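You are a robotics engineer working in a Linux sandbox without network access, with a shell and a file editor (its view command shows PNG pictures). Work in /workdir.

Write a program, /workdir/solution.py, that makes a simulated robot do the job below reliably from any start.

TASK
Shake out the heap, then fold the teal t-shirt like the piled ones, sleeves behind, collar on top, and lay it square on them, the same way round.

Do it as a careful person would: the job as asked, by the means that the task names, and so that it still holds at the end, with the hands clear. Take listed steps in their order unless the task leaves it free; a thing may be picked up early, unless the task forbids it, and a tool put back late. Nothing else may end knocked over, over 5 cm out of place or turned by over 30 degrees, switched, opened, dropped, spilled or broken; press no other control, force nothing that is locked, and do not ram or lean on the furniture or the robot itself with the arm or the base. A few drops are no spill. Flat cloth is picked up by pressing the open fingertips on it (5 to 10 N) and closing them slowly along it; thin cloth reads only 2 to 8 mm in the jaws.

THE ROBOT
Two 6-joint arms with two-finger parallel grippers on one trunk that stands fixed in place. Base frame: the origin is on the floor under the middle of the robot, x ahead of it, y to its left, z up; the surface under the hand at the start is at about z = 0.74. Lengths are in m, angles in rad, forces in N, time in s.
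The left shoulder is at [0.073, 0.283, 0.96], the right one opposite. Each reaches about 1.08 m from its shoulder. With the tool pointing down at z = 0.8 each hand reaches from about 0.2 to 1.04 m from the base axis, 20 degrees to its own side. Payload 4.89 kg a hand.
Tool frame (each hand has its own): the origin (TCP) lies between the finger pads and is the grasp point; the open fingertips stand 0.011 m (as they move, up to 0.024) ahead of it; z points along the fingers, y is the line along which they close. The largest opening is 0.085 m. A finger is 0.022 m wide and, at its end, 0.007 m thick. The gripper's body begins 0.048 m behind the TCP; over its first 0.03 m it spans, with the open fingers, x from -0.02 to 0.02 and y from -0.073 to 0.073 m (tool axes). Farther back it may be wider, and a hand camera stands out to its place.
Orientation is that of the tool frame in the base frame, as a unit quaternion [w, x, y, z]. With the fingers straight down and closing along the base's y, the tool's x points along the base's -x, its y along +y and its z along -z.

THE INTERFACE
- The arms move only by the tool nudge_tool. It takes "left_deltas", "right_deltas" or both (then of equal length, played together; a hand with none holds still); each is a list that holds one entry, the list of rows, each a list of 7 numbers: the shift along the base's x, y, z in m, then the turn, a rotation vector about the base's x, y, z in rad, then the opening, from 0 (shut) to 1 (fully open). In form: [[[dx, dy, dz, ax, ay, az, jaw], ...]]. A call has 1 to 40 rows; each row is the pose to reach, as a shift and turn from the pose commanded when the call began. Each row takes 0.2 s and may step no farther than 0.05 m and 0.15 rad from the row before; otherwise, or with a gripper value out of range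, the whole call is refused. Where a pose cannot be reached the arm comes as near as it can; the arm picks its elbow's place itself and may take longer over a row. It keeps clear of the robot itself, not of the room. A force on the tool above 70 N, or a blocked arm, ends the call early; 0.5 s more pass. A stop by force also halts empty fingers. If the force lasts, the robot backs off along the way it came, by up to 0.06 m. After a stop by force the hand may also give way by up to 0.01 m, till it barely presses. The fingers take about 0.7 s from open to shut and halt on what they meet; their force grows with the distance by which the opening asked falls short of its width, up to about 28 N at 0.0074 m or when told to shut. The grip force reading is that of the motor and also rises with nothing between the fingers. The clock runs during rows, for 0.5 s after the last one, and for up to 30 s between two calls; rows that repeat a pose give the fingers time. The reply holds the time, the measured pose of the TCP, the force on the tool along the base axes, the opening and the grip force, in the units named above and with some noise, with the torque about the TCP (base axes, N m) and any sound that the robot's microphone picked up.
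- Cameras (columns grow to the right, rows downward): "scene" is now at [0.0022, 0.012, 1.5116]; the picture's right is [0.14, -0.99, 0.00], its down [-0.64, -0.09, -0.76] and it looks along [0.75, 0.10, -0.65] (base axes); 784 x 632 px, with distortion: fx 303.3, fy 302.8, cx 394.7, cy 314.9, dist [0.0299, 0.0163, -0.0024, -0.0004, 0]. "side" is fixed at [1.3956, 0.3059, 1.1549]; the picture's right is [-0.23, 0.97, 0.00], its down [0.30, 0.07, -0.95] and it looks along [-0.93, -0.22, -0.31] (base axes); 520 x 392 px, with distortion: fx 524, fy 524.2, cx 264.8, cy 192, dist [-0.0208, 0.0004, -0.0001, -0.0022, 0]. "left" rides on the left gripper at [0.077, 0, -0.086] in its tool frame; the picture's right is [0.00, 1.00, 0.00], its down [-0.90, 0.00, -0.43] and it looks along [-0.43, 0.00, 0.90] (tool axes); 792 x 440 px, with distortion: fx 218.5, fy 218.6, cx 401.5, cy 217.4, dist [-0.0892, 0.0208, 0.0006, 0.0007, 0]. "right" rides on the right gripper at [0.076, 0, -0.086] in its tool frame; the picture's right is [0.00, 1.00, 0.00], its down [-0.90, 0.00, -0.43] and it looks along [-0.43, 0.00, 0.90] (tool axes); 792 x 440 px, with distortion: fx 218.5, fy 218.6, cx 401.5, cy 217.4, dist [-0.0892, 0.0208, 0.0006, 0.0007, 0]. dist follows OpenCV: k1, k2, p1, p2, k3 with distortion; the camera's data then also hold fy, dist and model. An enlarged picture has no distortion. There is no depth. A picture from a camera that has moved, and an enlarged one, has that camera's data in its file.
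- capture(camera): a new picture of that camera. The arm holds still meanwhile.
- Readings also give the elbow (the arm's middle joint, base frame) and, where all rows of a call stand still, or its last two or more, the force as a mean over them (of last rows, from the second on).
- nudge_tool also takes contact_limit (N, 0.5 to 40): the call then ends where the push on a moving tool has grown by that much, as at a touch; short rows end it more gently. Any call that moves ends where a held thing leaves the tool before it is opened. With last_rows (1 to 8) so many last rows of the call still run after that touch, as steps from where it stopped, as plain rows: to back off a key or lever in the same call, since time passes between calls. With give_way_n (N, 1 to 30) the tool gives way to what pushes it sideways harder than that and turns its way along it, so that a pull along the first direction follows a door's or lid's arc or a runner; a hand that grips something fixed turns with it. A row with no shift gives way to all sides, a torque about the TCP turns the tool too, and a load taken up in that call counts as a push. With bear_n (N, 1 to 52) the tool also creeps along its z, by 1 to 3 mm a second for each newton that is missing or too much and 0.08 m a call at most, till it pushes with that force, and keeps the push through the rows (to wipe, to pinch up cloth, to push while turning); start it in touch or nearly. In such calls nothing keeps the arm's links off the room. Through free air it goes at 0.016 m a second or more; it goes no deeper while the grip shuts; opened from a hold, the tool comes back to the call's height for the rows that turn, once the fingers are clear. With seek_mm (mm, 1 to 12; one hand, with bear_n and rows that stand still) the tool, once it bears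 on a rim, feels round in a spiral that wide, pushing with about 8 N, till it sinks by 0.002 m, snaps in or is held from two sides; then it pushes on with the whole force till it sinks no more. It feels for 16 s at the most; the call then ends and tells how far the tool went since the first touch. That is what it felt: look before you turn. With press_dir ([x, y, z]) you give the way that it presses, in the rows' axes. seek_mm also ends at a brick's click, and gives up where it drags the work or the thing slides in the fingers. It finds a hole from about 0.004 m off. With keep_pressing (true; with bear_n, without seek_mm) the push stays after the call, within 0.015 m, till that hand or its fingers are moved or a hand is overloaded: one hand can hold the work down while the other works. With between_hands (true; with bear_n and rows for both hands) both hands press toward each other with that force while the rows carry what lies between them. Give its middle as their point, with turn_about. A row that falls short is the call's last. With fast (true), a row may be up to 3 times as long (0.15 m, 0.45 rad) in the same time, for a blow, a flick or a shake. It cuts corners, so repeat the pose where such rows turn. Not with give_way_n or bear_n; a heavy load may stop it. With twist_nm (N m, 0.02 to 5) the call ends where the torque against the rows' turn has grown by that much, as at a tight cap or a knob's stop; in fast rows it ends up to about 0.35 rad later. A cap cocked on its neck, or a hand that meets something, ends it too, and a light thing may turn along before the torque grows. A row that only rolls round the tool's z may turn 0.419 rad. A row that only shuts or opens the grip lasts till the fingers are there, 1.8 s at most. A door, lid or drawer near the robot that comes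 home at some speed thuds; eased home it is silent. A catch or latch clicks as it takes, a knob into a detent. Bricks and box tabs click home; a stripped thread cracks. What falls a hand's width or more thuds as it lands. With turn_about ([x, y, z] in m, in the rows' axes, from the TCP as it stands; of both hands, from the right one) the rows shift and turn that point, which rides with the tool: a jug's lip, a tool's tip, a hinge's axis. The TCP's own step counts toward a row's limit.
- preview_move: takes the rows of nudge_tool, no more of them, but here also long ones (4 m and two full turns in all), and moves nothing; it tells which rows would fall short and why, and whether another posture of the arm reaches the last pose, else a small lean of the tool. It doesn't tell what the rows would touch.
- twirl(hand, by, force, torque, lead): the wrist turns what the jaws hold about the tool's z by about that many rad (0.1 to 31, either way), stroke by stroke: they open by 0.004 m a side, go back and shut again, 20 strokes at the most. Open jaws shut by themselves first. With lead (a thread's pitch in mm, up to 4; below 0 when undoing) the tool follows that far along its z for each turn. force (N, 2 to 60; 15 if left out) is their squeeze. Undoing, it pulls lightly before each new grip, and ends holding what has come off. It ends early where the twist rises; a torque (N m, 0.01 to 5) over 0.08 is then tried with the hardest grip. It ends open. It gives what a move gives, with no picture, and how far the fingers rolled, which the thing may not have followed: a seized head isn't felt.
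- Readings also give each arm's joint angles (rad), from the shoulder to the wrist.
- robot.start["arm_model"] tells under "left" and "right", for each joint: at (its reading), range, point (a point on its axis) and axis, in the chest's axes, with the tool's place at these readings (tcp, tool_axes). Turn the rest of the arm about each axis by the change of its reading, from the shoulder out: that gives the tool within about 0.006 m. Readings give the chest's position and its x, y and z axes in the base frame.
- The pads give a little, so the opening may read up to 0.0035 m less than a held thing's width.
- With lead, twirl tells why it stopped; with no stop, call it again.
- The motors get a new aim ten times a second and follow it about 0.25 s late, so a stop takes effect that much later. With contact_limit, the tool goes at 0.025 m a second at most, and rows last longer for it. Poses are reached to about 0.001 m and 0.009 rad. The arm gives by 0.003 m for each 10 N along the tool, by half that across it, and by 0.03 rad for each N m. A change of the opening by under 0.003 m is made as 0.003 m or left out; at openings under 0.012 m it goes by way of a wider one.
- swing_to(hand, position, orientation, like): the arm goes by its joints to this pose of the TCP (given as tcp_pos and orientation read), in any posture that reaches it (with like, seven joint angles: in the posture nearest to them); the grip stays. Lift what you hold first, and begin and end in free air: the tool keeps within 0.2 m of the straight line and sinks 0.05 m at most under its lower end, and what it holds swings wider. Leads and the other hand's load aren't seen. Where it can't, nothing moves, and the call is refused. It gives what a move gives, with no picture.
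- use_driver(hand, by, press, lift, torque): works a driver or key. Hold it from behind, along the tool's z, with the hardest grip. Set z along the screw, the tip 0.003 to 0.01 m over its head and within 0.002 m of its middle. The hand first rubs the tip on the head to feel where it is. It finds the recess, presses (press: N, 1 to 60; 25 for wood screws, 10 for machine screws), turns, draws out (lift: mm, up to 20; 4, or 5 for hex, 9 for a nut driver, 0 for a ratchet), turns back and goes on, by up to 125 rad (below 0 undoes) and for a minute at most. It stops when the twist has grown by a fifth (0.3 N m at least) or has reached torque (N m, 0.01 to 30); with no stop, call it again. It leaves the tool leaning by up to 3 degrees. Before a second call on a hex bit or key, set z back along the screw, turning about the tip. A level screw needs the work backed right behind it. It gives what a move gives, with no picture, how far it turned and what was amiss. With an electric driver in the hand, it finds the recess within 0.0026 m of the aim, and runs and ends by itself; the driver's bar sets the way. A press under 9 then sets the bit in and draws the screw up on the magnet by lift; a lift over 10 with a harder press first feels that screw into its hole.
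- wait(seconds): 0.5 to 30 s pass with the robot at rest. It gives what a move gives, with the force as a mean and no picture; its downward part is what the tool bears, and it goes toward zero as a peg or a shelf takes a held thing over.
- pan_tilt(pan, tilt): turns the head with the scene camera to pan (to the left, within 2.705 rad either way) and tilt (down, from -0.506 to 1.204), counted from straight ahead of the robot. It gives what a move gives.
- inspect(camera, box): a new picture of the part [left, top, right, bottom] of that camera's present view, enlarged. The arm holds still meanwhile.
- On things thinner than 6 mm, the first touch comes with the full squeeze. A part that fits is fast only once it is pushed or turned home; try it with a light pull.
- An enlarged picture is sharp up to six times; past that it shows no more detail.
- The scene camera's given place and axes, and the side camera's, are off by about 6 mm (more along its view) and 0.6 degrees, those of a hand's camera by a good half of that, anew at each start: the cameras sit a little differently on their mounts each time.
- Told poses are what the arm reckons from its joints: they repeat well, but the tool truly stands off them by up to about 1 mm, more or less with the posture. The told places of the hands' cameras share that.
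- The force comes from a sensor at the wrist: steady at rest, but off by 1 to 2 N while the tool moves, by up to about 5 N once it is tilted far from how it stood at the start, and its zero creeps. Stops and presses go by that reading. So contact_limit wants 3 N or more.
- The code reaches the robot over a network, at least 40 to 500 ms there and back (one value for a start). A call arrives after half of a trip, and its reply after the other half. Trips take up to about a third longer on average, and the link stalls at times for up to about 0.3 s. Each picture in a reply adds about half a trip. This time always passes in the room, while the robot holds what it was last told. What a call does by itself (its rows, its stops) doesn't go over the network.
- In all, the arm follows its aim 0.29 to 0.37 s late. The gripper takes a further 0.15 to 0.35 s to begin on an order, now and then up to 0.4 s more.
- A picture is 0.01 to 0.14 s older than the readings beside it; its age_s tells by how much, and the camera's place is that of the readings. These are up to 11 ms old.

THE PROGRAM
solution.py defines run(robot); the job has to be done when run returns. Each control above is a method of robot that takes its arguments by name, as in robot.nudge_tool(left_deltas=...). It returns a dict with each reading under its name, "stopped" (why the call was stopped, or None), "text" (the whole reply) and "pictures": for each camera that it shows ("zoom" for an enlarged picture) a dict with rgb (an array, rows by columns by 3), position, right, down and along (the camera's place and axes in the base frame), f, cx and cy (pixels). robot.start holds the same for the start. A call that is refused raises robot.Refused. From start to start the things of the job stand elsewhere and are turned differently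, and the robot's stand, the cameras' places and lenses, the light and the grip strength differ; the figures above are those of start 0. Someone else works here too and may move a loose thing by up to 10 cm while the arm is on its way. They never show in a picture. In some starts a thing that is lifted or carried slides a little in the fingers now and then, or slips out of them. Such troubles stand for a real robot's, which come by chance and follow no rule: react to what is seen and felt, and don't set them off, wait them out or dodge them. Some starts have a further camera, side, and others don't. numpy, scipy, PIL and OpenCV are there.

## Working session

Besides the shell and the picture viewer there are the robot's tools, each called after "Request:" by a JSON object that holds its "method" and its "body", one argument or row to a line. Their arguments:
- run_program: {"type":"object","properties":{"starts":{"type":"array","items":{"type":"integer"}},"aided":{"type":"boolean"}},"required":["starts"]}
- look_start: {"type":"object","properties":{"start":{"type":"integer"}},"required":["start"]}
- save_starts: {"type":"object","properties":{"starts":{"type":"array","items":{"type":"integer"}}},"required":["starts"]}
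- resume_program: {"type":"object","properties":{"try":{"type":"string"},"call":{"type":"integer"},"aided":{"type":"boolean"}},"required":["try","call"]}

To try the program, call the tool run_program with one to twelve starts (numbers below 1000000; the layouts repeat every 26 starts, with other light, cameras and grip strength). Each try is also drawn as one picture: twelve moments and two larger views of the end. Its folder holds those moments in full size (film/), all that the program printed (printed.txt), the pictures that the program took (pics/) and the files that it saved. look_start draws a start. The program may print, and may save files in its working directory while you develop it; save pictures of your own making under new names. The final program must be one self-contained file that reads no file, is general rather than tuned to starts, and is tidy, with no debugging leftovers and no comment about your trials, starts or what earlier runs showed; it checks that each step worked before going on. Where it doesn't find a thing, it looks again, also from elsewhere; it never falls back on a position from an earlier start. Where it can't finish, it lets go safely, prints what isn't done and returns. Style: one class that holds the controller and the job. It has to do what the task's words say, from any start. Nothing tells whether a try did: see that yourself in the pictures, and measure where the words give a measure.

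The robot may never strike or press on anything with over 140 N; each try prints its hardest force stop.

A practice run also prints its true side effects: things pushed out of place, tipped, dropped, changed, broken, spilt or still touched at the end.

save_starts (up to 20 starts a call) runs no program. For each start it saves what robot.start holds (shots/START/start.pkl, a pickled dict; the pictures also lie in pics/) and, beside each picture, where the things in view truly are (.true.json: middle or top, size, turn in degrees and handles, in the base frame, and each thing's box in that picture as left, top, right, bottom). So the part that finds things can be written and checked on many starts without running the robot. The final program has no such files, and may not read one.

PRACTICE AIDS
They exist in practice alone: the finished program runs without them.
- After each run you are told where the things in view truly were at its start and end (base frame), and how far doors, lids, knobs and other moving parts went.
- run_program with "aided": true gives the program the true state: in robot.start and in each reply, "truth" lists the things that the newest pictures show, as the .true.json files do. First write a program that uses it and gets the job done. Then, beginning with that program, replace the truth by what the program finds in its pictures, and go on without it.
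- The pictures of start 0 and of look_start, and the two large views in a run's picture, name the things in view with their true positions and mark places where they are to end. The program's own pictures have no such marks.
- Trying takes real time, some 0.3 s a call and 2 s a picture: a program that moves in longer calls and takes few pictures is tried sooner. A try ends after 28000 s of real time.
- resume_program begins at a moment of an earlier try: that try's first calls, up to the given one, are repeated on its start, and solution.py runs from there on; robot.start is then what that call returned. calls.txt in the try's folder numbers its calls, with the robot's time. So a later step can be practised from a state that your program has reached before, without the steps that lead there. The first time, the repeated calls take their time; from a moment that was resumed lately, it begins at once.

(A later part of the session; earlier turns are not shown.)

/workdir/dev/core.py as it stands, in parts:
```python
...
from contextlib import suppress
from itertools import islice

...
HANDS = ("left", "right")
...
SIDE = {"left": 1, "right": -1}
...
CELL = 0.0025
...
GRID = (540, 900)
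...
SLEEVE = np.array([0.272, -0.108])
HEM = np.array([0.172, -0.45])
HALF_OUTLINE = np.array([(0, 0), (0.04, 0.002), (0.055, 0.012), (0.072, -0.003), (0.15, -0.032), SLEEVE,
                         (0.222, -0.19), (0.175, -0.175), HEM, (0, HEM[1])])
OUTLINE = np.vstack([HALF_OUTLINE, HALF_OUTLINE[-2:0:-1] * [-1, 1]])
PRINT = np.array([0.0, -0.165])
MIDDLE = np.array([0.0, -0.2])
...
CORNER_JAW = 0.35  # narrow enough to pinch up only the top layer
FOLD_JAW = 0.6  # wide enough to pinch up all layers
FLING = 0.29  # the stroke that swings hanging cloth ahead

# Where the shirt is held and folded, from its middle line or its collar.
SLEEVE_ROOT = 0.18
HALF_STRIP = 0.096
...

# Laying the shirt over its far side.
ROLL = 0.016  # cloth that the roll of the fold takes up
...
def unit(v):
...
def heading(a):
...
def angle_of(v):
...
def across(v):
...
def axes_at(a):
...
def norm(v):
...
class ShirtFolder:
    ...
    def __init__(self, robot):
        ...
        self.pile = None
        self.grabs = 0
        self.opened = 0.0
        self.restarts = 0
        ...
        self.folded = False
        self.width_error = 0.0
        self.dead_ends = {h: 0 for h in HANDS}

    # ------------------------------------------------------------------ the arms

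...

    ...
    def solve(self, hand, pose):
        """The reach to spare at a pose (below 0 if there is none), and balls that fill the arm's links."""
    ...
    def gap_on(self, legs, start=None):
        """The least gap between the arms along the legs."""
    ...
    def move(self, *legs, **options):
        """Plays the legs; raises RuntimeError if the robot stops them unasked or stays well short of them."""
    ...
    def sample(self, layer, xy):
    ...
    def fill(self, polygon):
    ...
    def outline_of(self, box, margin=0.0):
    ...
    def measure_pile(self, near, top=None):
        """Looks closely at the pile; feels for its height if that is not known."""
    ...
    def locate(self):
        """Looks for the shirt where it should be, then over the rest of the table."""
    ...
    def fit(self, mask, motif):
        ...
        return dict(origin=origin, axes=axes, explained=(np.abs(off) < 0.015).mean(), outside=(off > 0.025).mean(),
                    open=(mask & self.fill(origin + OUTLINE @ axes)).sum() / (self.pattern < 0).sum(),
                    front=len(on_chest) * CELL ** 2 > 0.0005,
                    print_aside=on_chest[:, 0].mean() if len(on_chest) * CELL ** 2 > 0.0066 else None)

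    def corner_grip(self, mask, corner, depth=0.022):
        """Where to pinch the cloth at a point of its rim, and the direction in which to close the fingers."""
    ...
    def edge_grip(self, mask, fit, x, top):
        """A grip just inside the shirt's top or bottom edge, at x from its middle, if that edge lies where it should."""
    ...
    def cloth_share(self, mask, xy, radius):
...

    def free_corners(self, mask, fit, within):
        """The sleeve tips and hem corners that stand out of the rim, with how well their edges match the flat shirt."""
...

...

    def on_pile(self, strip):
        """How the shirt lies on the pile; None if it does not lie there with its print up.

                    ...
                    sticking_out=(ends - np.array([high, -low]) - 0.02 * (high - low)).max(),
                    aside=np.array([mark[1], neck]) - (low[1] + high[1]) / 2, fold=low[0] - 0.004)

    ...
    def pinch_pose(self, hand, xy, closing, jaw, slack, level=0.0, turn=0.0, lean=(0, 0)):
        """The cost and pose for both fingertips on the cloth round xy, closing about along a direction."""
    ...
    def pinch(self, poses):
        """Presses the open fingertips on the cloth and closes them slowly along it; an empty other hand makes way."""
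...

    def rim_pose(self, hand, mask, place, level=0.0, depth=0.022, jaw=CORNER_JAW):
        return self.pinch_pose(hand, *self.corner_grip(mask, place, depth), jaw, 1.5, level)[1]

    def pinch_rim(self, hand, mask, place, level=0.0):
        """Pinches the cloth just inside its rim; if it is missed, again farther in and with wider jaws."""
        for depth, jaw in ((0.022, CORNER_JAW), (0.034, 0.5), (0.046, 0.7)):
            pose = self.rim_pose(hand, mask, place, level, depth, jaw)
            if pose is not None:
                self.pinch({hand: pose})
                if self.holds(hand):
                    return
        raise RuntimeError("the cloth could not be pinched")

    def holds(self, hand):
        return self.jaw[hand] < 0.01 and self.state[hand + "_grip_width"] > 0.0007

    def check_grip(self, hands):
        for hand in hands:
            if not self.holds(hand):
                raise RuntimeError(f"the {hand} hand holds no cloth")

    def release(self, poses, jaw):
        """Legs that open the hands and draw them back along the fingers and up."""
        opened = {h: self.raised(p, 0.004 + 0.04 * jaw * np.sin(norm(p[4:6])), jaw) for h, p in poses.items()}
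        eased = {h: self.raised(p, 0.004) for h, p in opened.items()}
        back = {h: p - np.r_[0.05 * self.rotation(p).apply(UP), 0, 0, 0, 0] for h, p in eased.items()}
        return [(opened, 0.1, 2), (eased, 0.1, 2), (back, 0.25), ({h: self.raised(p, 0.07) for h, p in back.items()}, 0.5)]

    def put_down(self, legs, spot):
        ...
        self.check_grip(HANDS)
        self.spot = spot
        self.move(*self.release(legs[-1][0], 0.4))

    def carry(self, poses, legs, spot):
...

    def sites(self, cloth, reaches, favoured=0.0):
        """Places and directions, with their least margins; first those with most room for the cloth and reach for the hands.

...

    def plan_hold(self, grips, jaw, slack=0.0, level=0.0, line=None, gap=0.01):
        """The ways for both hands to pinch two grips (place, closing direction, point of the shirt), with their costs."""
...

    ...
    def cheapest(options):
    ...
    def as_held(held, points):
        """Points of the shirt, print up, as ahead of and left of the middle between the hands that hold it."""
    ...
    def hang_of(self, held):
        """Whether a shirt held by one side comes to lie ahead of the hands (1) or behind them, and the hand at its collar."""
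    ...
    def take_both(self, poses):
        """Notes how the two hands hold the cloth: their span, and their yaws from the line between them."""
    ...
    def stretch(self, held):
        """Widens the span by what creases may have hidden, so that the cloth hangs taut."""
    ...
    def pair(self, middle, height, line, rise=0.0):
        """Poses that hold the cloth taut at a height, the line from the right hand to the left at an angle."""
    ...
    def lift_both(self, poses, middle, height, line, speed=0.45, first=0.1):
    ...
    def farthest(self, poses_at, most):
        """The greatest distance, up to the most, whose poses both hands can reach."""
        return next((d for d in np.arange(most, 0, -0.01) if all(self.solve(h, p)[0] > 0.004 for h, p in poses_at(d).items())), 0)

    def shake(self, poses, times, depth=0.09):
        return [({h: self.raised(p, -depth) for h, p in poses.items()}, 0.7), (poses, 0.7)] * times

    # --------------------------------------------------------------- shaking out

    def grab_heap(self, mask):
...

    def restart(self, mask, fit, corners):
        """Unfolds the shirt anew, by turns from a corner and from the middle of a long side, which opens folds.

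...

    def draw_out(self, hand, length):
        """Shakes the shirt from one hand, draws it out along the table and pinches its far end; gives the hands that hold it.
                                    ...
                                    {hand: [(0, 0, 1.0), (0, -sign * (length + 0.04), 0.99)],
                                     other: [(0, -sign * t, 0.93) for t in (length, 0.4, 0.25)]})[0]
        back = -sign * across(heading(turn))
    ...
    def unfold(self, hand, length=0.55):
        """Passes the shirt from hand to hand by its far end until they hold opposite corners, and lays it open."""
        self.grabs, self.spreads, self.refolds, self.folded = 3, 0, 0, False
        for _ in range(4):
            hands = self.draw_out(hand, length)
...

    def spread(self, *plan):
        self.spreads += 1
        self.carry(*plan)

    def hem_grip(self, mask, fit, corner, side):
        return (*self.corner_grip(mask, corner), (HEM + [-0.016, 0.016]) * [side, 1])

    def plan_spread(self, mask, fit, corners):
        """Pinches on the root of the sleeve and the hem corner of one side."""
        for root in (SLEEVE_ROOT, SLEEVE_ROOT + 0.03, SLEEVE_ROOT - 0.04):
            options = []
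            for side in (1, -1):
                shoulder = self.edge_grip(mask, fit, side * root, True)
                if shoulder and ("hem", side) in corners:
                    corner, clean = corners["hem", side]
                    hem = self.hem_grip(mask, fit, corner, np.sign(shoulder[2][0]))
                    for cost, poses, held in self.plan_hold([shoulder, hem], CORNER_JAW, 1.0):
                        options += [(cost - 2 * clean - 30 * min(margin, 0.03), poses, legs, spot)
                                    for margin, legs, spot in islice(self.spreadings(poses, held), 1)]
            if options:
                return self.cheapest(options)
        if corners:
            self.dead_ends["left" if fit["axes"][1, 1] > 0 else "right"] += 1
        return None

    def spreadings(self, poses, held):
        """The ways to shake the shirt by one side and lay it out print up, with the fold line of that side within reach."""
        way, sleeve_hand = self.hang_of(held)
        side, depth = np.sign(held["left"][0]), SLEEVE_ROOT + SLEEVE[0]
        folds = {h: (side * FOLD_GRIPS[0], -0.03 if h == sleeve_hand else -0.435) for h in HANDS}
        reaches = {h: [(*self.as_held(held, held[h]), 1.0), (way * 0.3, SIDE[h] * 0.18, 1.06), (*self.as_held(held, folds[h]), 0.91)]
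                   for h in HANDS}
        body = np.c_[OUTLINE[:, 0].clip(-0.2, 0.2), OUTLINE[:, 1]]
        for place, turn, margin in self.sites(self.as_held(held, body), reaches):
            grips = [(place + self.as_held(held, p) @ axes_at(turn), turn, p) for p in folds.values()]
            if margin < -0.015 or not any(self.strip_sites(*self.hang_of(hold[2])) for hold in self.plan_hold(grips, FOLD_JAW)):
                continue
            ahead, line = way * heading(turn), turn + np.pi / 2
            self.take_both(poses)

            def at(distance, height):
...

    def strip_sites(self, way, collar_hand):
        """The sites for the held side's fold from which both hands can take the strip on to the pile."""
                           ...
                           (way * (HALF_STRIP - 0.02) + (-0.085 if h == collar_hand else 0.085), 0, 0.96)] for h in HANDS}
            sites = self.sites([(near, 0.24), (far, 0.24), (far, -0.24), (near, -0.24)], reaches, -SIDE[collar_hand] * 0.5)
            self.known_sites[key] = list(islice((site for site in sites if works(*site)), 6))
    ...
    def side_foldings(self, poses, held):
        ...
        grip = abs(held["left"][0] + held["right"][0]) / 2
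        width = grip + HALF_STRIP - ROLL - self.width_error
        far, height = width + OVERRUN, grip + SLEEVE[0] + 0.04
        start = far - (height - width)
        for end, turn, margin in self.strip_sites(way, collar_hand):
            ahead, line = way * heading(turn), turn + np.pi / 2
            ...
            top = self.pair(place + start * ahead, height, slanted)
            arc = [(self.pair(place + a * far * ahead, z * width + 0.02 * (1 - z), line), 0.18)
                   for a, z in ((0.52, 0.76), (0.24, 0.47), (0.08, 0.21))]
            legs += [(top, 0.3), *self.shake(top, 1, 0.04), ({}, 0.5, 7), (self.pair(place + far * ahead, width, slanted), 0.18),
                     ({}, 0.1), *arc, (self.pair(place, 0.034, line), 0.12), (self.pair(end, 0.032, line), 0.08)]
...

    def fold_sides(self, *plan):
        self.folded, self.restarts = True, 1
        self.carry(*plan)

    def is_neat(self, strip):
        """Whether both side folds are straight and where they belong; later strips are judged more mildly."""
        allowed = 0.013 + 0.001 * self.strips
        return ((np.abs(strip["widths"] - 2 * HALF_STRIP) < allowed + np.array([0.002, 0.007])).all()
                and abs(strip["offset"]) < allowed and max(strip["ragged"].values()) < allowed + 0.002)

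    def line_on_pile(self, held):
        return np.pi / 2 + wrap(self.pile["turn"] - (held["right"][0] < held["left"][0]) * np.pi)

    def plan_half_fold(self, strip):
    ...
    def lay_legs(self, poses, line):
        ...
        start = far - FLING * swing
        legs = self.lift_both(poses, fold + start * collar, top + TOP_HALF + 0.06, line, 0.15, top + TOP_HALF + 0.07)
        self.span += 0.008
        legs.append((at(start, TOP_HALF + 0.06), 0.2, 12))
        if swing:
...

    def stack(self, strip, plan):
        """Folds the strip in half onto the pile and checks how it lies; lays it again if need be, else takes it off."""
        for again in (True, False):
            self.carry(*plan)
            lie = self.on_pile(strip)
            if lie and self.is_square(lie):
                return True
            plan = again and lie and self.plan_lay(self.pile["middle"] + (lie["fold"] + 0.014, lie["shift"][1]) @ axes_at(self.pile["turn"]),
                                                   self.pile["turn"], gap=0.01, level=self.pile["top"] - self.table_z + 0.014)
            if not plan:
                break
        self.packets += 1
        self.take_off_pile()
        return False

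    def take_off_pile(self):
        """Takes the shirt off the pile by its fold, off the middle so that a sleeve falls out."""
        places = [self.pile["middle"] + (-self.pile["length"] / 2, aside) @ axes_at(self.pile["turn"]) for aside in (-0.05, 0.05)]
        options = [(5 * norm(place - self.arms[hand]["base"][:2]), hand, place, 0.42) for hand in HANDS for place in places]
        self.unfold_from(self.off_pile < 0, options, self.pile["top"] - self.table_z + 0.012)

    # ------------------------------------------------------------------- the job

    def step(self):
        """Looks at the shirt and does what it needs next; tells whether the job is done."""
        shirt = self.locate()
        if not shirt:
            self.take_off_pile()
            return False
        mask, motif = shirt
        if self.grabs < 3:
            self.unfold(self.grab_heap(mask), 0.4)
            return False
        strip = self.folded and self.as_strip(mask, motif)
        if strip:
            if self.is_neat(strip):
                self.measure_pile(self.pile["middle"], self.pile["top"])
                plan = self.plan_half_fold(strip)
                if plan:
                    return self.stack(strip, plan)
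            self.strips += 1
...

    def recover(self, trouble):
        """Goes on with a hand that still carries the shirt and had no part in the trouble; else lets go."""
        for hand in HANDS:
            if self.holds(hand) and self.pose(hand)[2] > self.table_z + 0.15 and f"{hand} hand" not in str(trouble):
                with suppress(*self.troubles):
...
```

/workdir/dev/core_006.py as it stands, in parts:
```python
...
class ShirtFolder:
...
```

View /workdir/view/a.png

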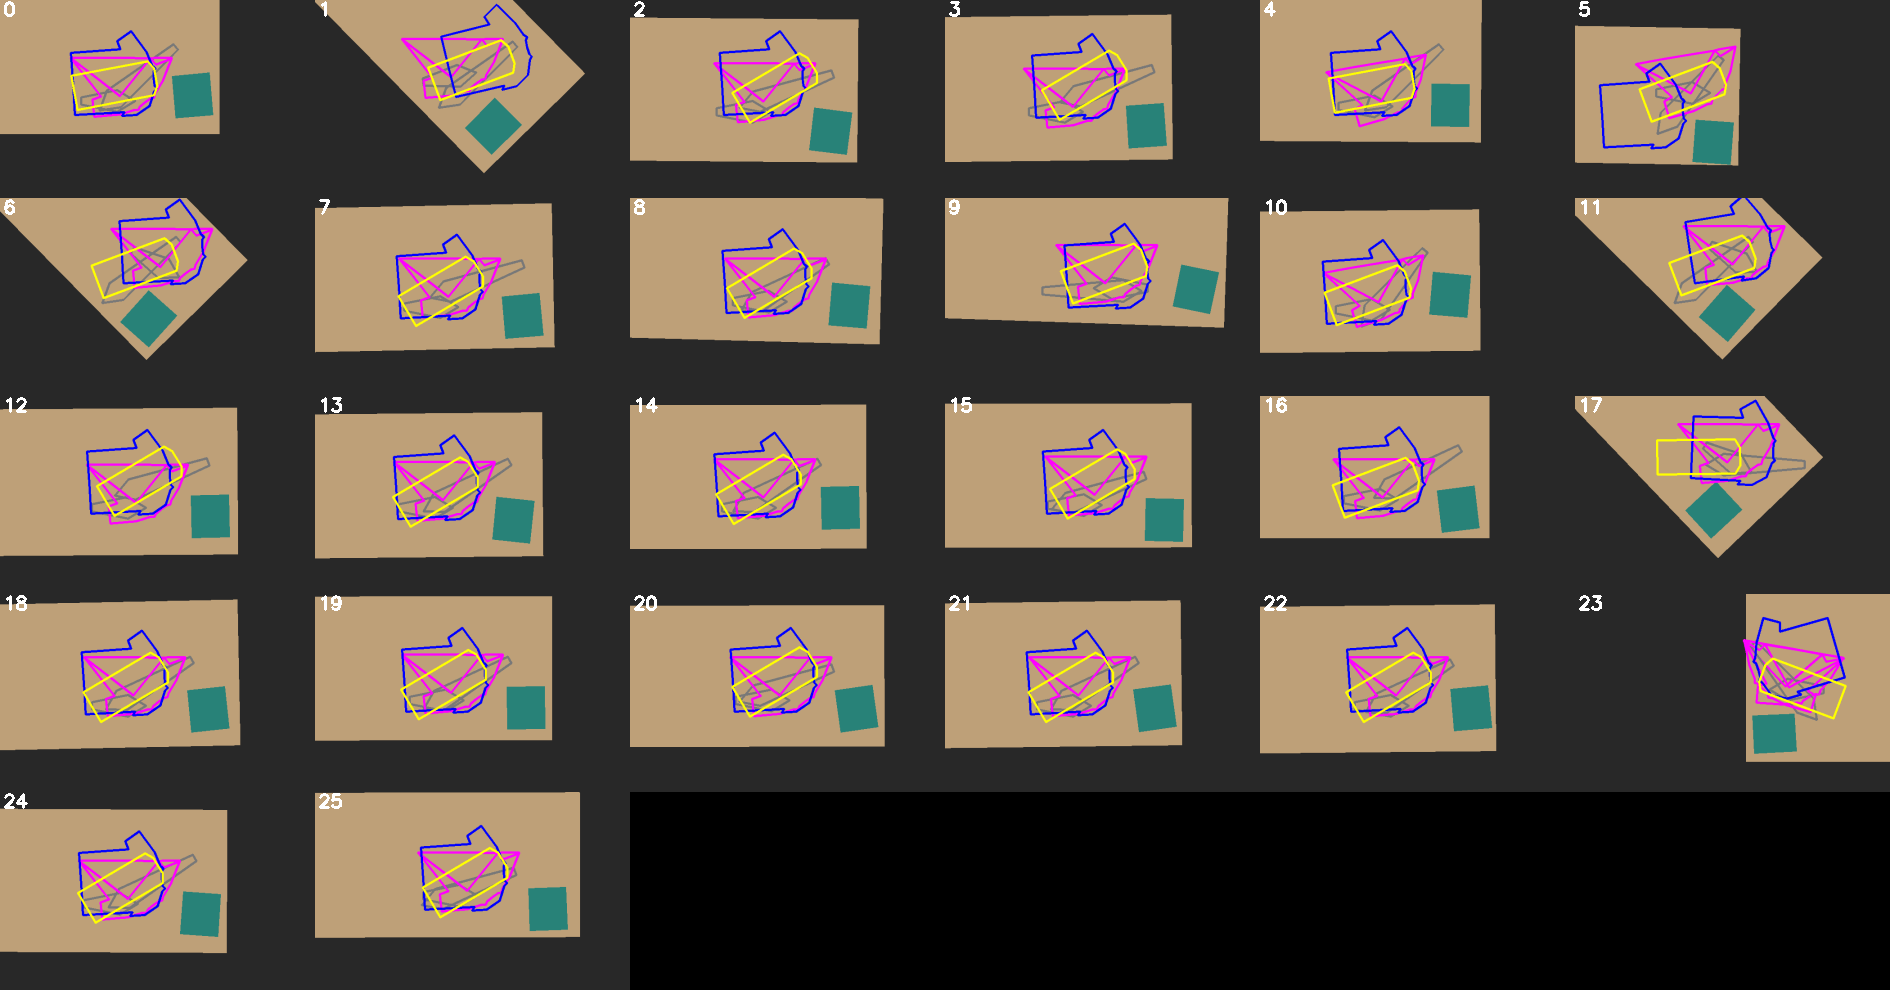

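```bash
cd /workdir/dev; python3 - <<'E'
s=open('core.py').read()
def rep(a,b,cnt=1):
    global s
    assert s.count(a)>=1,a
    s=s.replace(a,b,cnt)
def between(a,b,new):
    global s
    i=s.index(a); j=s.index(b,i); s=s[:i]+new+s[j:]

rep('''PRINT = np.array([0.0, -0.165])''','''BODY = OUTLINE.clip([-HEM[0], -1], [HEM[0], 1])
PRINT = np.array([0.0, -0.165])''')
between('SLEEVE_ROOT = 0.18','# Laying the shirt over','''SLEEVE_ROOTS = (0.18, 0.15, 0.21)
HEM_GRIP = HEM + [-0.016, 0.016]
STRIP_WIDTHS = np.array([0.186, 0.2])  # at the shoulders and at the hem; the shoulders spread when the strip hangs
HALF_STRIP = STRIP_WIDTHS.mean() / 2
FOLD_GRIPS = np.array([(0.104, -0.03), (0.106, -0.435)])  # a pinch gathers some cloth
HALF_SPANS = (0.057, 0.065, 0.074)  # wider only if the arms need it, for the side folds then open more easily
TOP_HALF = 0.255

''')
between('        self.grabs = 0\n','    # ------------------------------------------------------------------ the arms','''        self.stage = "heap"
        self.crease = None
        self.grabs = 0
        self.restarts = 0
        self.spreads = 0
        self.strips = 0
        self.packets = 0
        self.width_error = 0.0

''')
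rep('''                    open=(mask & self.fill(origin + OUTLINE @ axes)).sum() / (self.pattern < 0).sum(),
''','''                    open=mask[self.fill(origin + OUTLINE @ axes)].mean(), body=mask[self.fill(origin + BODY @ axes)].mean(),
''')
between('    def free_corners(','    def on_pile(','''    def likeness(self, rim, fit, point, found, radius):
        """How much of the flat shirt's edge round one of its points is matched by the rim round where it was found."""
        edge = self.rim(self.fill(fit["origin"] + OUTLINE @ fit["axes"])) - (fit["origin"] + point @ fit["axes"])
        return (norm(edge[norm(edge) < radius][:, None] + found - rim).min(1) < 0.012).mean()

    def free_corners(self, mask, fit, within):
        """The sleeve tips and hem corners that stand out of the rim, with their likeness to the flat shirt's."""
        rim = self.rim(mask)
        found = {}
        for kind, place, outward in (("sleeve", SLEEVE, (1, 0.1)), ("hem", HEM, (0.7, -0.7))):
            for side in (1, -1):
                expected = fit["origin"] + place * [side, 1] @ fit["axes"]
                near = rim[norm(rim - expected) < within + 0.02]
                if len(near):
                    corner = near[np.argmax(near @ (np.multiply(outward, [side, 1]) @ fit["axes"]))]
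                    if norm(corner - expected) < within and self.cloth_share(mask, corner, 0.04) < 0.42:
                        found[kind, side] = corner, self.likeness(rim, fit, place * [side, 1], corner, 0.1)
        return found

    def off_crease(self, xy):
        """How far a point is from the line along which the hands last held the shirt; a fold may run there."""
        if self.crease is None:
            return 0.15
        return abs((xy - self.crease[0]) @ across(unit(self.crease[1] - self.crease[0])))

    def as_strip(self, mask, motif):
        """The measures of the shirt if it lies print up with both sides folded under."""
        if motif.sum() * CELL ** 2 < 0.003:
            return None
        along = np.linalg.eigh(np.cov(self.cells[mask].T))[1][:, 1]
        mark = self.cells[motif].mean(0)
        along *= np.sign((mark - self.cells[mask].mean(0)) @ along)
        axes = np.array([along, across(along)])
        local = (self.rim(mask) - mark) @ axes.T
        hem, collar = np.percentile(local[:, 0], [3, 99])
        if not (0.36 < collar - hem < 0.52 and 0.1 < collar < 0.23):
            return None
        edges, ragged = {}, {}
        for side in (1, -1):
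            edge = local[(local[:, 1] * side > 0.03) & (local[:, 0] > hem + 0.025) & (local[:, 0] < collar - 0.055)]
            if len(edge) < 50:
                return None
            edges[side] = np.polyfit(*edge.T, 1)
            ragged[side] = np.abs(edge[:, 1] - np.polyval(edges[side], edge[:, 0])).max()
        widths = np.polyval(edges[1] - edges[-1], [collar - 0.04, hem + 0.02])
        if widths.mean() > 0.29:
            return None
        return dict(mark=mark, axes=axes, collar=collar, hem=hem, edges=edges, widths=widths, ragged=ragged,
                    offset=-np.polyval(edges[1] + edges[-1], 0) / 2)

''')
rep('''                    aside=np.array([mark[1], neck]) - (low[1] + high[1]) / 2, fold=low[0] - 0.004)''',
'''                    aside=np.array([mark[1], neck]) - (low[1] + high[1]) / 2, fold=low[0] - 0.004,
                    neck=np.array([mark[0] + strip["collar"], neck]))''')
between('    def rim_pose(','    def release(','''    def rim_pose(self, hand, mask, place, level=0.0, depth=0.022, jaw=CORNER_JAW):
        return self.pinch_pose(hand, *self.corner_grip(mask, place, depth), jaw, 1.5, level)[1]

    def pinch_rim(self, hand, mask, place, level=0.0):
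        """Pinches the cloth just inside its rim; if it is missed, again farther in and with wider jaws.

        Every second new beginning pinches farther in at once, where the fingers meet the top layer alone.
        """
        first = 0.042 if self.restarts and self.restarts % 2 == 0 else 0.022
        for depth, jaw in ((first, CORNER_JAW), (0.034, 0.5), (0.046, 0.7)):
            pose = self.rim_pose(hand, mask, place, level, depth, jaw)
            if pose is not None:
                self.pinch({hand: pose})
                if self.holds(hand, FIRM):
                    return
        self.check_grip([hand])

    def holds(self, hand, least=0.0007):
        return self.jaw[hand] < 0.01 and self.state[hand + "_grip_width"] > least

    def check_grip(self, hands):
        for hand in hands:
            if not self.holds(hand):
                raise RuntimeError(f"the {hand} hand holds no cloth")

''')
rep('''FLING = 0.29''','''FIRM = 0.00095  # cloth that reads thinner in the jaws is caught by too little
FLING = 0.29''')
rep('''        self.spot = spot
        self.move(*self.release(legs[-1][0], 0.4))''','''        self.spot, self.crease = spot, [pose[:2] for pose in legs[-1][0].values()]
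        self.move(*self.release(legs[-1][0], 0.4))''')
between('    def sites(','    def plan_hold(','''    def sites(self, cloth, reaches, holds=(), over=(), favoured=0.0, widest=60):
        """Places and directions, with their least margins; first those with most room for the cloth and reach for the hands.

        All points are given ahead and to the left of that place: the cloth's outline; each hand's points with
        the reach allowed, first the one where it comes down; holds that are to follow, each a reach and pairs
        of grips of which one will do; and points that must be well over the table.
        """
        edges = zip(np.asarray(cloth), np.roll(cloth, 1, 0))
        cloth = np.vstack([np.linspace(a, b, 1 + int(norm(b - a) / 0.04), endpoint=False) for a, b in edges])
        cloth = np.vstack([cloth, (cloth[::4] + cloth.mean(0)) / 2, cloth.mean(0)])
        places = self.cells[60:400:6, 80:820:6].reshape(-1, 2)
        places = places[(self.sample(self.room, places) > -0.02) & (norm(places) < 1.05), None]

        def margins(hand, points, allowed):
            spots = places + points
            radius = norm(spots - self.arms[hand]["base"][:2])
            return np.hstack([allowed - radius, radius - 0.32, spots[..., 0] - 0.3])

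        found = []
        for turn in np.radians(np.arange(-widest, widest + 1, 10)):
            axes = axes_at(turn)
            room, reach = [self.sample(self.room, places + cloth @ axes)], []
            room += [self.sample(self.table, places + np.asarray(point) @ axes) - 0.12 for point in over]
            for hand, points in reaches.items():
                points = np.asarray(points)
                room.append(self.sample(self.off_pile, places + points[0, :2] @ axes) - 0.04)
                reach.append(margins(hand, points[:, :2] @ axes, points[:, 2]))
            for allowed, pairs in holds:
                orders = [order for pair in pairs @ axes for order in (pair, pair[::-1]) if unit(order[0] - order[1])[1] > -0.25]
                reach.append(np.max([np.hstack([margins(h, p, allowed) for h, p in zip(HANDS, order)]).min(1) for order in orders], 0)[:, None])
            room, reach = np.hstack(room), np.hstack(reach)
            least = np.minimum(room.min(1), reach.min(1))
            score = (least.clip(None, 0.07) + 0.1 * room.clip(None, 0.15).mean(1) + 0.3 * reach.clip(None, 0.2).mean(1)
                     - 0.015 * abs(turn - favoured))
            for _ in range(5):
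                k = score.argmax()
                found.append((score[k], places[k, 0], turn, least[k]))
                score[norm(places[:, 0] - places[k, 0]) < 0.04] = -np.inf
        return [site[1:] for site in sorted(found, key=lambda site: -site[0])[:50]]

''')
rep('''        """The greatest distance, up to the most, whose poses both hands can reach."""
        return next((d for d in np.arange(most, 0, -0.01) if all(self.solve(h, p)[0] > 0.004 for h, p in poses_at(d).items())), 0)
''','''        """The greatest distance, up to the most, whose poses both hands can reach."""
        return next((d for d in np.arange(most, 0, -0.01)
                     if all(p[0] > 0.3 and self.solve(h, p)[0] > 0.004 for h, p in poses_at(d).items())), 0)

    def can_play(self, legs, poses, gap=0.012):
        """Whether both hands, from these poses on, reach all goals of the legs and keep clear of each other."""
        return all(self.solve(h, p)[0] > -0.012 for leg in legs for h, p in leg[0].items()) and self.gap_on(legs, poses) > gap
''')
between('    def restart(','    def draw_out(','''    def restart(self, mask, corners):
        """Unfolds the shirt anew from a tip that stands out of its rim far from the last crease, by choice a sleeve."""
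        self.restarts += 1
        rim = self.rim(mask)[::4]
        shares = np.array([self.cloth_share(mask, p, 0.05) for p in rim])
        tips = shares == ndimage.minimum_filter1d(shares, 13, mode="wrap")
        places = [(10 * max(share - 0.27, 0) - 10 * self.off_crease(p), p) for p, share in zip(rim[tips], shares[tips])]
        places += [(-5 * likeness, p) for (kind, _), (p, likeness) in corners.items() if kind == "sleeve"]
        self.unfold_from(mask, places + [(5 + 10 * norm(p - self.spot), p) for p in rim[::4]])

    def unfold_from(self, mask, places, level=0.0, length=0.55):
        """Unfolds the shirt from the cheapest of some places on its rim (cost, place) that a hand can reach."""
        options = [(cost + norm(place - self.arms[hand]["base"][:2]) + self.chance.random(), hand, place)
                   for cost, place in places for hand in HANDS]
        for _, hand, place in sorted(options, key=lambda option: option[0]):
            if self.rim_pose(hand, mask, place, level) is not None:
                self.pinch_rim(hand, mask, place, level)
                return self.unfold(hand, length)
        raise RuntimeError("the shirt is out of reach")

''')
rep('''                                     other: [(0, -sign * t, 0.93) for t in (length, 0.4, 0.25)]})[0]''',
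'''                                     other: [(0, -sign * t, 0.93) for t in (length, 0.4, 0.25)]},
                                    over=[(0, -sign * (length + 0.04))])[0]''')
rep('''        self.grabs, self.spreads, self.refolds, self.folded = 3, 0, 0, False
''','''        self.stage, self.spreads, self.crease = "open", 0, None
''')
between('    def spread(self','    def strip_sites(','''    def spread(self, *plan):
        self.stage, self.spreads = "open", self.spreads + 1
        self.carry(*plan)

    def spread_grips(self, mask, fit, corners):
        """The grips at the roots of the sleeves and at the hem's corners, each with the doubt that it lies flat there."""
        grips = {}
        for side in (1, -1):
            shoulder = next(filter(None, (self.edge_grip(mask, fit, side * x, True) for x in SLEEVE_ROOTS)), None)
            if shoulder:
                point = np.array([side * abs(shoulder[2][0]), shoulder[2][1]])
                grips["shoulder", side] = shoulder, 1 - self.likeness(self.rim(mask), fit, point, shoulder[0], 0.08)
            if ("hem", side) in corners:
                corner, likeness = corners["hem", side]
                grips["hem", side] = (*self.corner_grip(mask, corner), HEM_GRIP * [side if fit["front"] else -side, 1]), 1 - likeness
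        return {key: (grip, doubt + 0.6 * (self.off_crease(grip[0]) < 0.05)) for key, (grip, doubt) in grips.items()}

    def plan_spread(self, mask, fit, corners):
        """Pinches on both shoulders, on both corners of the hem or on one of each, where the cloth lies flattest."""
        grips = self.spread_grips(mask, fit, corners)
        pairs = [(grips[a], grips[b]) for a, b in combinations(grips, 2) if a[0] == b[0] or a[1] == b[1]]
        for a, b in sorted(pairs, key=lambda pair: pair[0][1] + pair[1][1]):
            plan = a[1] + b[1] < 1.9 and self.plan_open([a[0], b[0]], CORNER_JAW, 1.0)
            if plan:
                return plan
        return None

    def plan_open(self, grips, jaw, slack=0.0, level=0.0):
        """The best way to shake the shirt by two grips and lay it out."""
        return self.cheapest([(cost - 30 * min(margin, 0.03), poses, legs, spot)
                              for cost, poses, held in self.plan_hold(grips, jaw, slack, level)
                              for margin, legs, spot in islice(self.spreadings(poses, held), 1)])

    def spreadings(self, poses, held):
        """The ways to shake the shirt from both hands and lay it out print up, where it can be folded or taken up anew."""
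        way, half = self.hang_of(held)[0], norm(held["left"] - held["right"]) / 2
        depth = (way * self.as_held(held, OUTLINE)[:, 0]).max()
        cloth = self.as_held(held, OUTLINE.clip([-0.21, -1], [0.21, 1]))
        cloth[:, 0] = way * np.maximum(way * cloth[:, 0], -0.04)
        reaches = {h: [(0, SIDE[h] * half, 1.0), (0.3 if way > 0 else 0.04 - depth, SIDE[h] * half, 1.06)] for h in HANDS}
        folds = np.array([FOLD_GRIPS, FOLD_GRIPS * [-1, 1]])
        ends = self.as_held(held, [point * [side, 1] for point in (HALF_OUTLINE[4], HEM_GRIP) for side in (1, -1)])
        holds = [(0.94, self.as_held(held, folds)), (1.0, ends[None, np.argsort(way * ends[:, 0])[2:]])]
        for place, turn, margin in self.sites(cloth, reaches, holds, widest=90):
            if margin < -0.02 or not any(self.can_fold(place + self.as_held(held, fold) @ axes_at(turn), fold) for fold in folds):
                continue
            ahead, line = way * heading(turn), turn + np.pi / 2
            self.take_both(poses)

            def at(distance, height):
                return self.pair(place + distance * ahead, height, line)

            far = self.farthest(lambda d: at(d, depth + 0.09), depth + 0.04)
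            swing = far < depth - 0.05
            start = far - FLING * swing
            legs = self.lift_both(poses, place + start * ahead, depth + 0.05, line, first=0.1 + 3 * (poses["left"][2] - self.table_z - 0.02))
            self.stretch(held)
            top = at(start, depth + 0.11)
            legs += [(top, 0.3), *self.shake(top, 2), ({}, 0.5, 4)]
            if swing:
                legs += [(at(far, depth + 0.08), 0.74), (at(0.3 * far, 0.17), 0.74)]
            else:
                legs += [(at(far, depth + 0.05), 0.4), (at(0.1, 0.11), 0.4)]
            legs.append((self.pair(place, 0.035, line), 0.3))
            if far > 0.2 and self.can_play(legs, poses):
                yield margin - 0.1 * (depth - far), legs, place + 0.2 * ahead

    # ------------------------------------------------------------------- folding

    def can_fold(self, places, points):
        """Whether a side could be folded if these two points of its fold line lay at these places."""
        grips = [(place, angle_of(across(places[0] - places[1])), point) for place, point in zip(places, points)]
        return any(self.strip_sites(*self.hang_of(held)) for _, _, held in self.plan_hold(grips, FOLD_JAW))

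    def plan_side_fold(self, mask, fit):
        """Pinches on the fold line of one side, at the shoulder and at the hem."""
        options = []
        corners = self.free_corners(mask, fit, 0.045)
        aside = 0.6 * np.clip(fit["print_aside"], -0.025, 0.025)
        for side in (1, -1):
            grips = [self.edge_grip(mask, fit, side * x + aside, top) for x, top in zip(FOLD_GRIPS[:, 0], (True, False))]
            if all(grips) and ("hem", side) in corners:
                grips = [(xy, closing, point * [side, 1]) for (xy, closing, _), point in zip(grips, FOLD_GRIPS)]
                options += [(cost - 4 * corners["hem", side][1] - 30 * min(margin, 0.03), poses, legs, spot)
                            for cost, poses, held in self.plan_hold(grips, FOLD_JAW)
                            for margin, legs, spot in islice(self.side_foldings(poses, held), 1)]
        return self.cheapest(options)

    def plan_undo(self, mask, strip):
        """Pinches near both ends of one side of the strip, to let the other side fall open."""
        steps = np.arange(0.03, 0.2, 0.002)
        for side in sorted((1, -1), key=strip["ragged"].get):
            grips = []
            for along in (strip["collar"] - 0.055, strip["hem"] + 0.03):
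                line = strip["mark"] + np.c_[np.full(len(steps), along), side * steps] @ strip["axes"]
                k = max(np.argmin(self.sample(mask, line)) - 9, 0)
                grips.append((line[k], angle_of(strip["axes"][1]), (-side * max(steps[k], 0.07), along + PRINT[1])))
            plan = self.plan_open(grips, 0.45, 0.6, 0.003)
            if plan:
                return plan
        return None

''')
rep("(far, -0.24), (near, -0.24)], reaches, -SIDE[collar_hand] * 0.5)","(far, -0.24), (near, -0.24)], reaches, favoured=-SIDE[collar_hand] * 0.5)")
rep('''            arc = [(self.pair(place + a * far * ahead, z * width + 0.02 * (1 - z), line), 0.18)''','''            arc = [(self.pair(place + a * far * ahead, z * width + 0.02 * (1 - z), line, z * taper), 0.18)''')
rep('''(self.pair(place + far * ahead, width, slanted), 0.18),''','''(self.pair(place + far * ahead, width, slanted, taper), 0.18),''')
rep('''        start = far - (height - width)
''','''        start, taper = far - (height - width), SIDE[collar_hand] * (STRIP_WIDTHS[0] - STRIP_WIDTHS[1])
''')
between('    def fold_sides(','    def line_on_pile(','''    def fold_sides(self, *plan):
        self.stage, self.spreads = "strip", 0
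        self.carry(*plan)

    def is_neat(self, strip):
        """Whether both side folds are straight and where they belong; later strips are judged more mildly."""
        allowed = min(0.013 + 0.001 * self.strips, 0.02)
        return ((np.abs(strip["widths"] - STRIP_WIDTHS) < allowed + np.array([0.002, 0.007])).all()
                and abs(strip["offset"]) < allowed and max(strip["ragged"].values()) < allowed + 0.002
                and abs(strip["collar"] + PRINT[1]) < 0.025 and strip["collar"] - strip["hem"] > 0.42)

''')
rep("line, 0.15, top + TOP_HALF + 0.07)","line, 0.3, top + TOP_HALF + 0.07)")
rep("legs.append((at(start, TOP_HALF + 0.06), 0.2, 12))","legs.append((at(start, TOP_HALF + 0.06), 0.2, 6))")
between('    def stack(','    def recover(','''    def stack(self, strip, plan):
        """Folds the strip in half onto the pile and checks how it lies; takes it off again if it does not lie well."""
        self.stage = "spoilt"
        self.carry(*plan)
        lie = self.on_pile(strip)
        if lie and self.is_square(lie):
            return True
        self.packets += 1
        plan = lie and self.plan_take_off(lie)
        if plan:
            self.carry(*plan)
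        else:
            self.pull_off_pile()
        return False

    def plan_take_off(self, lie):
        """Pinches both shoulders of the folded shirt, to lay it back on the table as a strip."""
        axes = axes_at(self.pile["turn"])
        for back in (0.04, 0.06, 0.08):
            grips = [(self.pile["middle"] + (lie["neck"] + (-back, side * 0.066)) @ axes, self.pile["turn"], (-side * 0.066, -back))
                     for side in (1, -1)]
            plan = self.plan_open(grips, 0.4, 0.3, self.pile["top"] - self.table_z + 0.01)
            if plan:
                return plan
        return None

    def pull_off_pile(self):
        """Takes the shirt off the pile by any place on its rim."""
        places = [(0.0, place) for place in self.outline_of(self.pile, -0.01)]
        self.unfold_from(self.off_pile < 0, places, self.pile["top"] - self.table_z + 0.012, 0.42)

    # ------------------------------------------------------------------- the job

    def step(self):
        """Looks at the shirt and does what it needs next; tells whether the job is done."""
        shirt = self.locate()
        if not shirt:
            self.pull_off_pile()
            return False
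        mask, motif = shirt
        if self.stage == "heap" and self.grabs < 3:
            self.unfold(self.grab_heap(mask), 0.4)
            return False
        strip = self.stage in ("strip", "spoilt") and self.as_strip(mask, motif)
        if strip:
            if self.stage == "strip" and self.is_neat(strip):
                self.measure_pile(self.pile["middle"], self.pile["top"])
                plan = self.plan_half_fold(strip)
                if plan:
                    return self.stack(strip, plan)
            self.strips += self.stage == "strip"
            plan = self.plan_undo(mask, strip)
            if plan:
                self.spread(*plan)
                return False
        fit = self.fit(mask, motif)
        whole_print = fit["print_aside"] is not None
        known = not strip and fit["outside"] < 0.12 and (fit["explained"] > 0.48 and fit["open"] > 0.54 or whole_print and fit["open"] > 0.6)
        corners = self.free_corners(mask, fit, 0.08) if known else {}
        fold = known and whole_print and self.is_flat(fit) and self.plan_side_fold(mask, fit)
        spread = known and not fold and self.spreads < 6 and self.plan_spread(mask, fit, corners)
        if fold:
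            self.fold_sides(*fold)
        elif spread:
            self.spread(*spread)
        else:
            self.restart(mask, corners)
        return False

    def is_flat(self, fit):
        return fit["body"] > (0.92 if self.spreads < 3 else 0.88)

''')
rep("from itertools import islice","from itertools import combinations, islice")
rep('''        """Goes on with a hand that still carries the shirt and had no part in the trouble; else lets go."""
''','''        """Goes on with a hand that still carries the shirt and had no part in the trouble; else lets go."""
        self.crease = None
''')
rep(" - ROLL - self.width_error"," - ROLL")
rep("        self.width_error = 0.0\n","")
open('core.py','w').write(s)
E
cd ../tools; cat > t_body.py <<'E'
from offline import *
import re
for run in sys.argv[1:]:
  for f in sorted(glob.glob(f'/workdir/runs/{run}_start*/d*_fit-sp*.pkl')):
    b,d=load(f); un=lambda m:np.unpackbits(m)[:GRID[0]*GRID[1]].reshape(GRID)>0
    fit=b.fit(un(d['mask']),un(d['motif'])); n=int(os.path.basename(f)[1:3]); nx=glob.glob(os.path.dirname(f)+f'/d{n+1:02d}_*')
    r=''
    if nx and 'side' in nx[0]:
        b2,d2=load(nx[0]); s=b2.as_strip(un(d2['mask']),un(d2['motif'])); r='STRIP' + (f" {np.round(s['widths']*1000)} o{s['offset']*1000:.0f} rag {max(s['ragged'].values())*1000:.0f} collar {s['collar']:.3f} len {s['collar']-s['hem']:.3f}" if s else ' none')
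    print(f.split('runs/')[1][:-4],f"open {fit['open']:.2f} body {fit['body']:.2f} expl {fit['explained']:.2f}",r)
E
python3 t_body.py 012 013 | sort -k5
```

```text
013_start1323/d06_fit-spA open 0.61 body 0.63 expl 0.47 
013_start210/d15_fit-spA open 0.62 body 0.64 expl 0.48 
012_start26016/d10_fit-spA open 0.66 body 0.68 expl 0.47 
013_start210/d16_fit-spA open 0.66 body 0.68 expl 0.54 
013_start797/d16_fit-sp open 0.67 body 0.70 expl 0.44 
012_start89/d06_fit-sp open 0.67 body 0.70 expl 0.51 
012_start257/d08_fit-spA open 0.67 body 0.71 expl 0.47 
013_start305/d11_fit-sp open 0.69 body 0.72 expl 0.42 
013_start305/d12_fit-sp open 0.71 body 0.74 expl 0.53 
013_start305/d13_fit-sp open 0.72 body 0.75 expl 0.45 
013_start266/d07_fit-sp open 0.73 body 0.76 expl 0.53 
013_start9365/d13_fit-spA open 0.70 body 0.77 expl 0.36 
012_start3137/d10_fit-spA open 0.74 body 0.78 expl 0.44 
012_start3137/d13_fit-spA open 0.73 body 0.78 expl 0.46 
012_start57/d07_fit-sp open 0.74 body 0.82 expl 0.48 
013_start9365/d14_fit-spA open 0.75 body 0.82 expl 0.55 
013_start305/d16_fit-sp open 0.78 body 0.82 expl 0.60 
012_start57/d08_fit-sp open 0.77 body 0.84 expl 0.51 STRIP [166. 218.] o-15 rag 19 collar 0.177 len 0.459
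013_start9365/d15_fit-spA open 0.80 body 0.84 expl 0.52 
012_start3137/d06_fit-sp open 0.79 body 0.84 expl 0.59 
012_start3137/d07_fit-sp open 0.79 body 0.84 expl 0.68 
013_start4161/d20_fit-sp open 0.81 body 0.86 expl 0.52 
012_start1067/d08_fit-sp open 0.84 body 0.88 expl 0.58 STRIP [197. 189.] o11 rag 6 collar 0.167 len 0.469
013_start210/d06_fit-sp open 0.82 body 0.89 expl 0.63 STRIP [185. 187.] o-0 rag 8 collar 0.166 len 0.463
013_start266/d08_fit-spA open 0.85 body 0.90 expl 0.62 STRIP [182. 181.] o17 rag 9 collar 0.172 len 0.473
013_start1323/d09_fit-spA open 0.85 body 0.90 expl 0.63 STRIP [194. 160.] o-0 rag 12 collar 0.179 len 0.475
012_start52038/d06_fit-sp open 0.85 body 0.90 expl 0.75 STRIP [185. 190.] o5 rag 14 collar 0.176 len 0.473
012_start257/d13_fit-sp open 0.85 body 0.91 expl 0.63 STRIP [189. 184.] o-1 rag 7 collar 0.180 len 0.472
013_start266/d06_fit-sp open 0.86 body 0.91 expl 0.64 
013_start2600/d06_fit-sp open 0.85 body 0.91 expl 0.68 STRIP [193. 180.] o0 rag 6 collar 0.171 len 0.460
012_start2008/d07_fit-sp open 0.87 body 0.91 expl 0.74 STRIP [183. 201.] o9 rag 5 collar 0.169 len 0.477
012_start2008/d06_fit-sp open 0.87 body 0.92 expl 0.72 
012_start89/d14_fit-sp open 0.87 body 0.92 expl 0.72 STRIP [188. 185.] o5 rag 7 collar 0.178 len 0.470
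012_start393/d08_fit-sp open 0.87 body 0.92 expl 0.75 STRIP [190. 195.] o-5 rag 9 collar 0.161 len 0.478
012_start7809/d08_fit-spA open 0.90 body 0.92 expl 0.76 
012_start2008/d14_fit-spA open 0.87 body 0.93 expl 0.68 STRIP [191. 185.] o-16 rag 8 collar 0.174 len 0.483
012_start26016/d13_fit-spA open 0.88 body 0.94 expl 0.69 STRIP [185. 172.] o7 rag 17 collar 0.178 len 0.483
013_start411/d13_fit-sp open 0.89 body 0.96 expl 0.72 STRIP [186. 186.] o-11 rag 7 collar 0.173 len 0.469
013_start529/d06_fit-sp open 0.91 body 0.96 expl 0.80 STRIP [185. 182.] o-10 rag 8 collar 0.180 len 0.481
012_start1067/d15_fit-spA open 0.91 body 0.96 expl 0.81 
013_start411/d06_fit-sp open 0.92 body 0.97 expl 0.90 STRIP [175. 177.] o-10 rag 5 collar 0.171 len 0.473
013_start305/d17_fit-spA open 0.92 body 0.98 expl 0.87 
012_start137/d06_fit-sp open 0.93 body 0.98 expl 0.90 STRIP [176. 184.] o11 rag 7 collar 0.173 len 0.476
012_start108/d06_fit-sp open 0.93 body 0.99 expl 0.93 STRIP [179. 184.] o12 rag 8 collar 0.169 len 0.476
012_start7809/d09_fit-sp open 0.93 body 0.99 expl 0.93 STRIP [182. 184.] o8 rag 6 collar 0.172 len 0.485
012_start1067/d16_fit-sp open 0.97 body 1.00 expl 0.91 STRIP [183. 186.] o-7 rag 6 collar 0.178 len 0.483
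```

```bash
cd /workdir/tools; cat t_strip.py; python3 t_strip.py 012 013 2>&1 | head -60; for s in 013_start411 013_start529 012_start137 012_start108 012_start7809 012_start1067 012_start393 012_start89; do echo $s; grep -h "^strip-" ../runs/$s/log.txt | sed -e "s/'mark.*'widths'/w/" | cut -c1-250; done
```

```text
from offline import *
import re
# t_strip.py globs... : the strip's edges from where the hands let go, and true corners in the strip's axes
for f in [f for g in sys.argv[1:] for f in sorted(glob.glob(g))]:
    b,d=load(f); un=lambda m:np.unpackbits(m)[:GRID[0]*GRID[1]].reshape(GRID)>0
    s=b.as_strip(un(d['mask']),un(d['motif']))
    if not s: continue
    rows=[(float(m[0]),np.array(eval(m[1])),float(m[2]),np.array(eval(m[3]))) for m in re.findall(r"t=([\d.]+) l (\[.*?\]) w([\d.]+) F.*?r (\[.*?\])",open(os.path.dirname(f)+'/log.txt').read())]
    r=[r for r in rows if r[0]<d['state']['clock'] and r[2]<0.012][-1]
    loc=lambda p:(np.array(p)[...,:2]-s['mark'])@s['axes'].T
    H=loc([r[1],r[3]]); H=H[np.argsort(-H[:,0])]; n=int(np.sign(H[:,1].mean())); e=lambda k:np.polyval(s['edges'][k],H[:,0])
    T=[t for t in d['truth'] if t['name']=='teal t-shirt'][0]; mm=lambda a:np.round(np.array(a)*1000).astype(int).tolist()
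    own=loc(T['own_corners'])*[1,n]
    print(f.split('runs/')[1][:-4].replace('start',''),'near',mm(n*e(n)),'far',mm(-n*e(-n)),'behind',mm(n*(e(n)-H[:,1])),'far from hands',mm(n*(H[:,1]-e(-n))),'span',mm(norm(H[0]-H[1])),'ends',mm([s['collar'],s['hem']]),'hem',mm(sorted(own[:2,1])),'slv',mm(own[2:]),'neck',mm(loc(T['neck'])*[1,n]),'top',mm(T['top_z']-.74))
013_start411
strip-sideA {w: [0.175, 0.177], 'ragged': {1: 0.005, -1: 0.004}, 'offset': -0.01, 'near': [0.099, 0.098, 0.098], 'far': [0.077, 0.078, 0.08], 'width_error': 0.0}
strip-sideA {w: [0.174, 0.187], 'ragged': {1: 0.003, -1: 0.003}, 'offset': -0.002, 'near': [0.089, 0.091, 0.096], 'far': [0.085, 0.087, 0.091], 'width_error': -0.008}
strip-sideA {w: [0.186, 0.186], 'ragged': {1: 0.007, -1: 0.006}, 'offset': -0.011, 'near': [0.105, 0.104, 0.102], 'far': [0.081, 0.082, 0.084], 'width_error': -0.014}
013_start529
strip-side {w: [0.185, 0.182], 'ragged': {1: 0.006, -1: 0.008}, 'offset': -0.01, 'near': [0.102, 0.102, 0.101], 'far': [0.082, 0.082, 0.082], 'width_error': 0.0}
012_start137
strip-side {w: [0.176, 0.184], 'ragged': {1: 0.005, -1: 0.007}, 'offset': 0.011, 'near': [0.098, 0.101, 0.106], 'far': [0.078, 0.078, 0.078], 'width_error': 0.0}
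strip-side {w: [0.197, 0.192], 'ragged': {1: 0.004, -1: 0.005}, 'offset': -0.002, 'near': [0.096, 0.096, 0.096], 'far': [0.101, 0.1, 0.096], 'width_error': -0.006}
012_start108
strip-side {w: [0.179, 0.184], 'ragged': {1: 0.008, -1: 0.004}, 'offset': 0.012, 'near': [0.101, 0.103, 0.107], 'far': [0.079, 0.078, 0.077], 'width_error': 0.0}
012_start7809
strip-sideA {w: [0.182, 0.184], 'ragged': {1: 0.006, -1: 0.005}, 'offset': 0.008, 'near': [0.099, 0.1, 0.1], 'far': [0.082, 0.083, 0.084], 'width_error': 0.0}
012_start1067
strip-side {w: [0.197, 0.189], 'ragged': {1: 0.006, -1: 0.005}, 'offset': 0.011, 'near': [0.109, 0.108, 0.106], 'far': [0.088, 0.086, 0.083], 'width_error': 0.0}
strip-side {w: [0.183, 0.186], 'ragged': {1: 0.006, -1: 0.004}, 'offset': -0.007, 'near': [0.098, 0.099, 0.101], 'far': [0.085, 0.085, 0.085], 'width_error': 0.0}
012_start393
strip-side {w: [0.19, 0.195], 'ragged': {1: 0.009, -1: 0.006}, 'offset': -0.005, 'near': [0.097, 0.101, 0.109], 'far': [0.093, 0.091, 0.086], 'width_error': 0.0}
012_start89
strip-side {w: [0.188, 0.185], 'ragged': {1: 0.007, -1: 0.004}, 'offset': 0.005, 'near': [0.099, 0.098, 0.096], 'far': [0.089, 0.089, 0.089], 'width_error': 0.0}
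```

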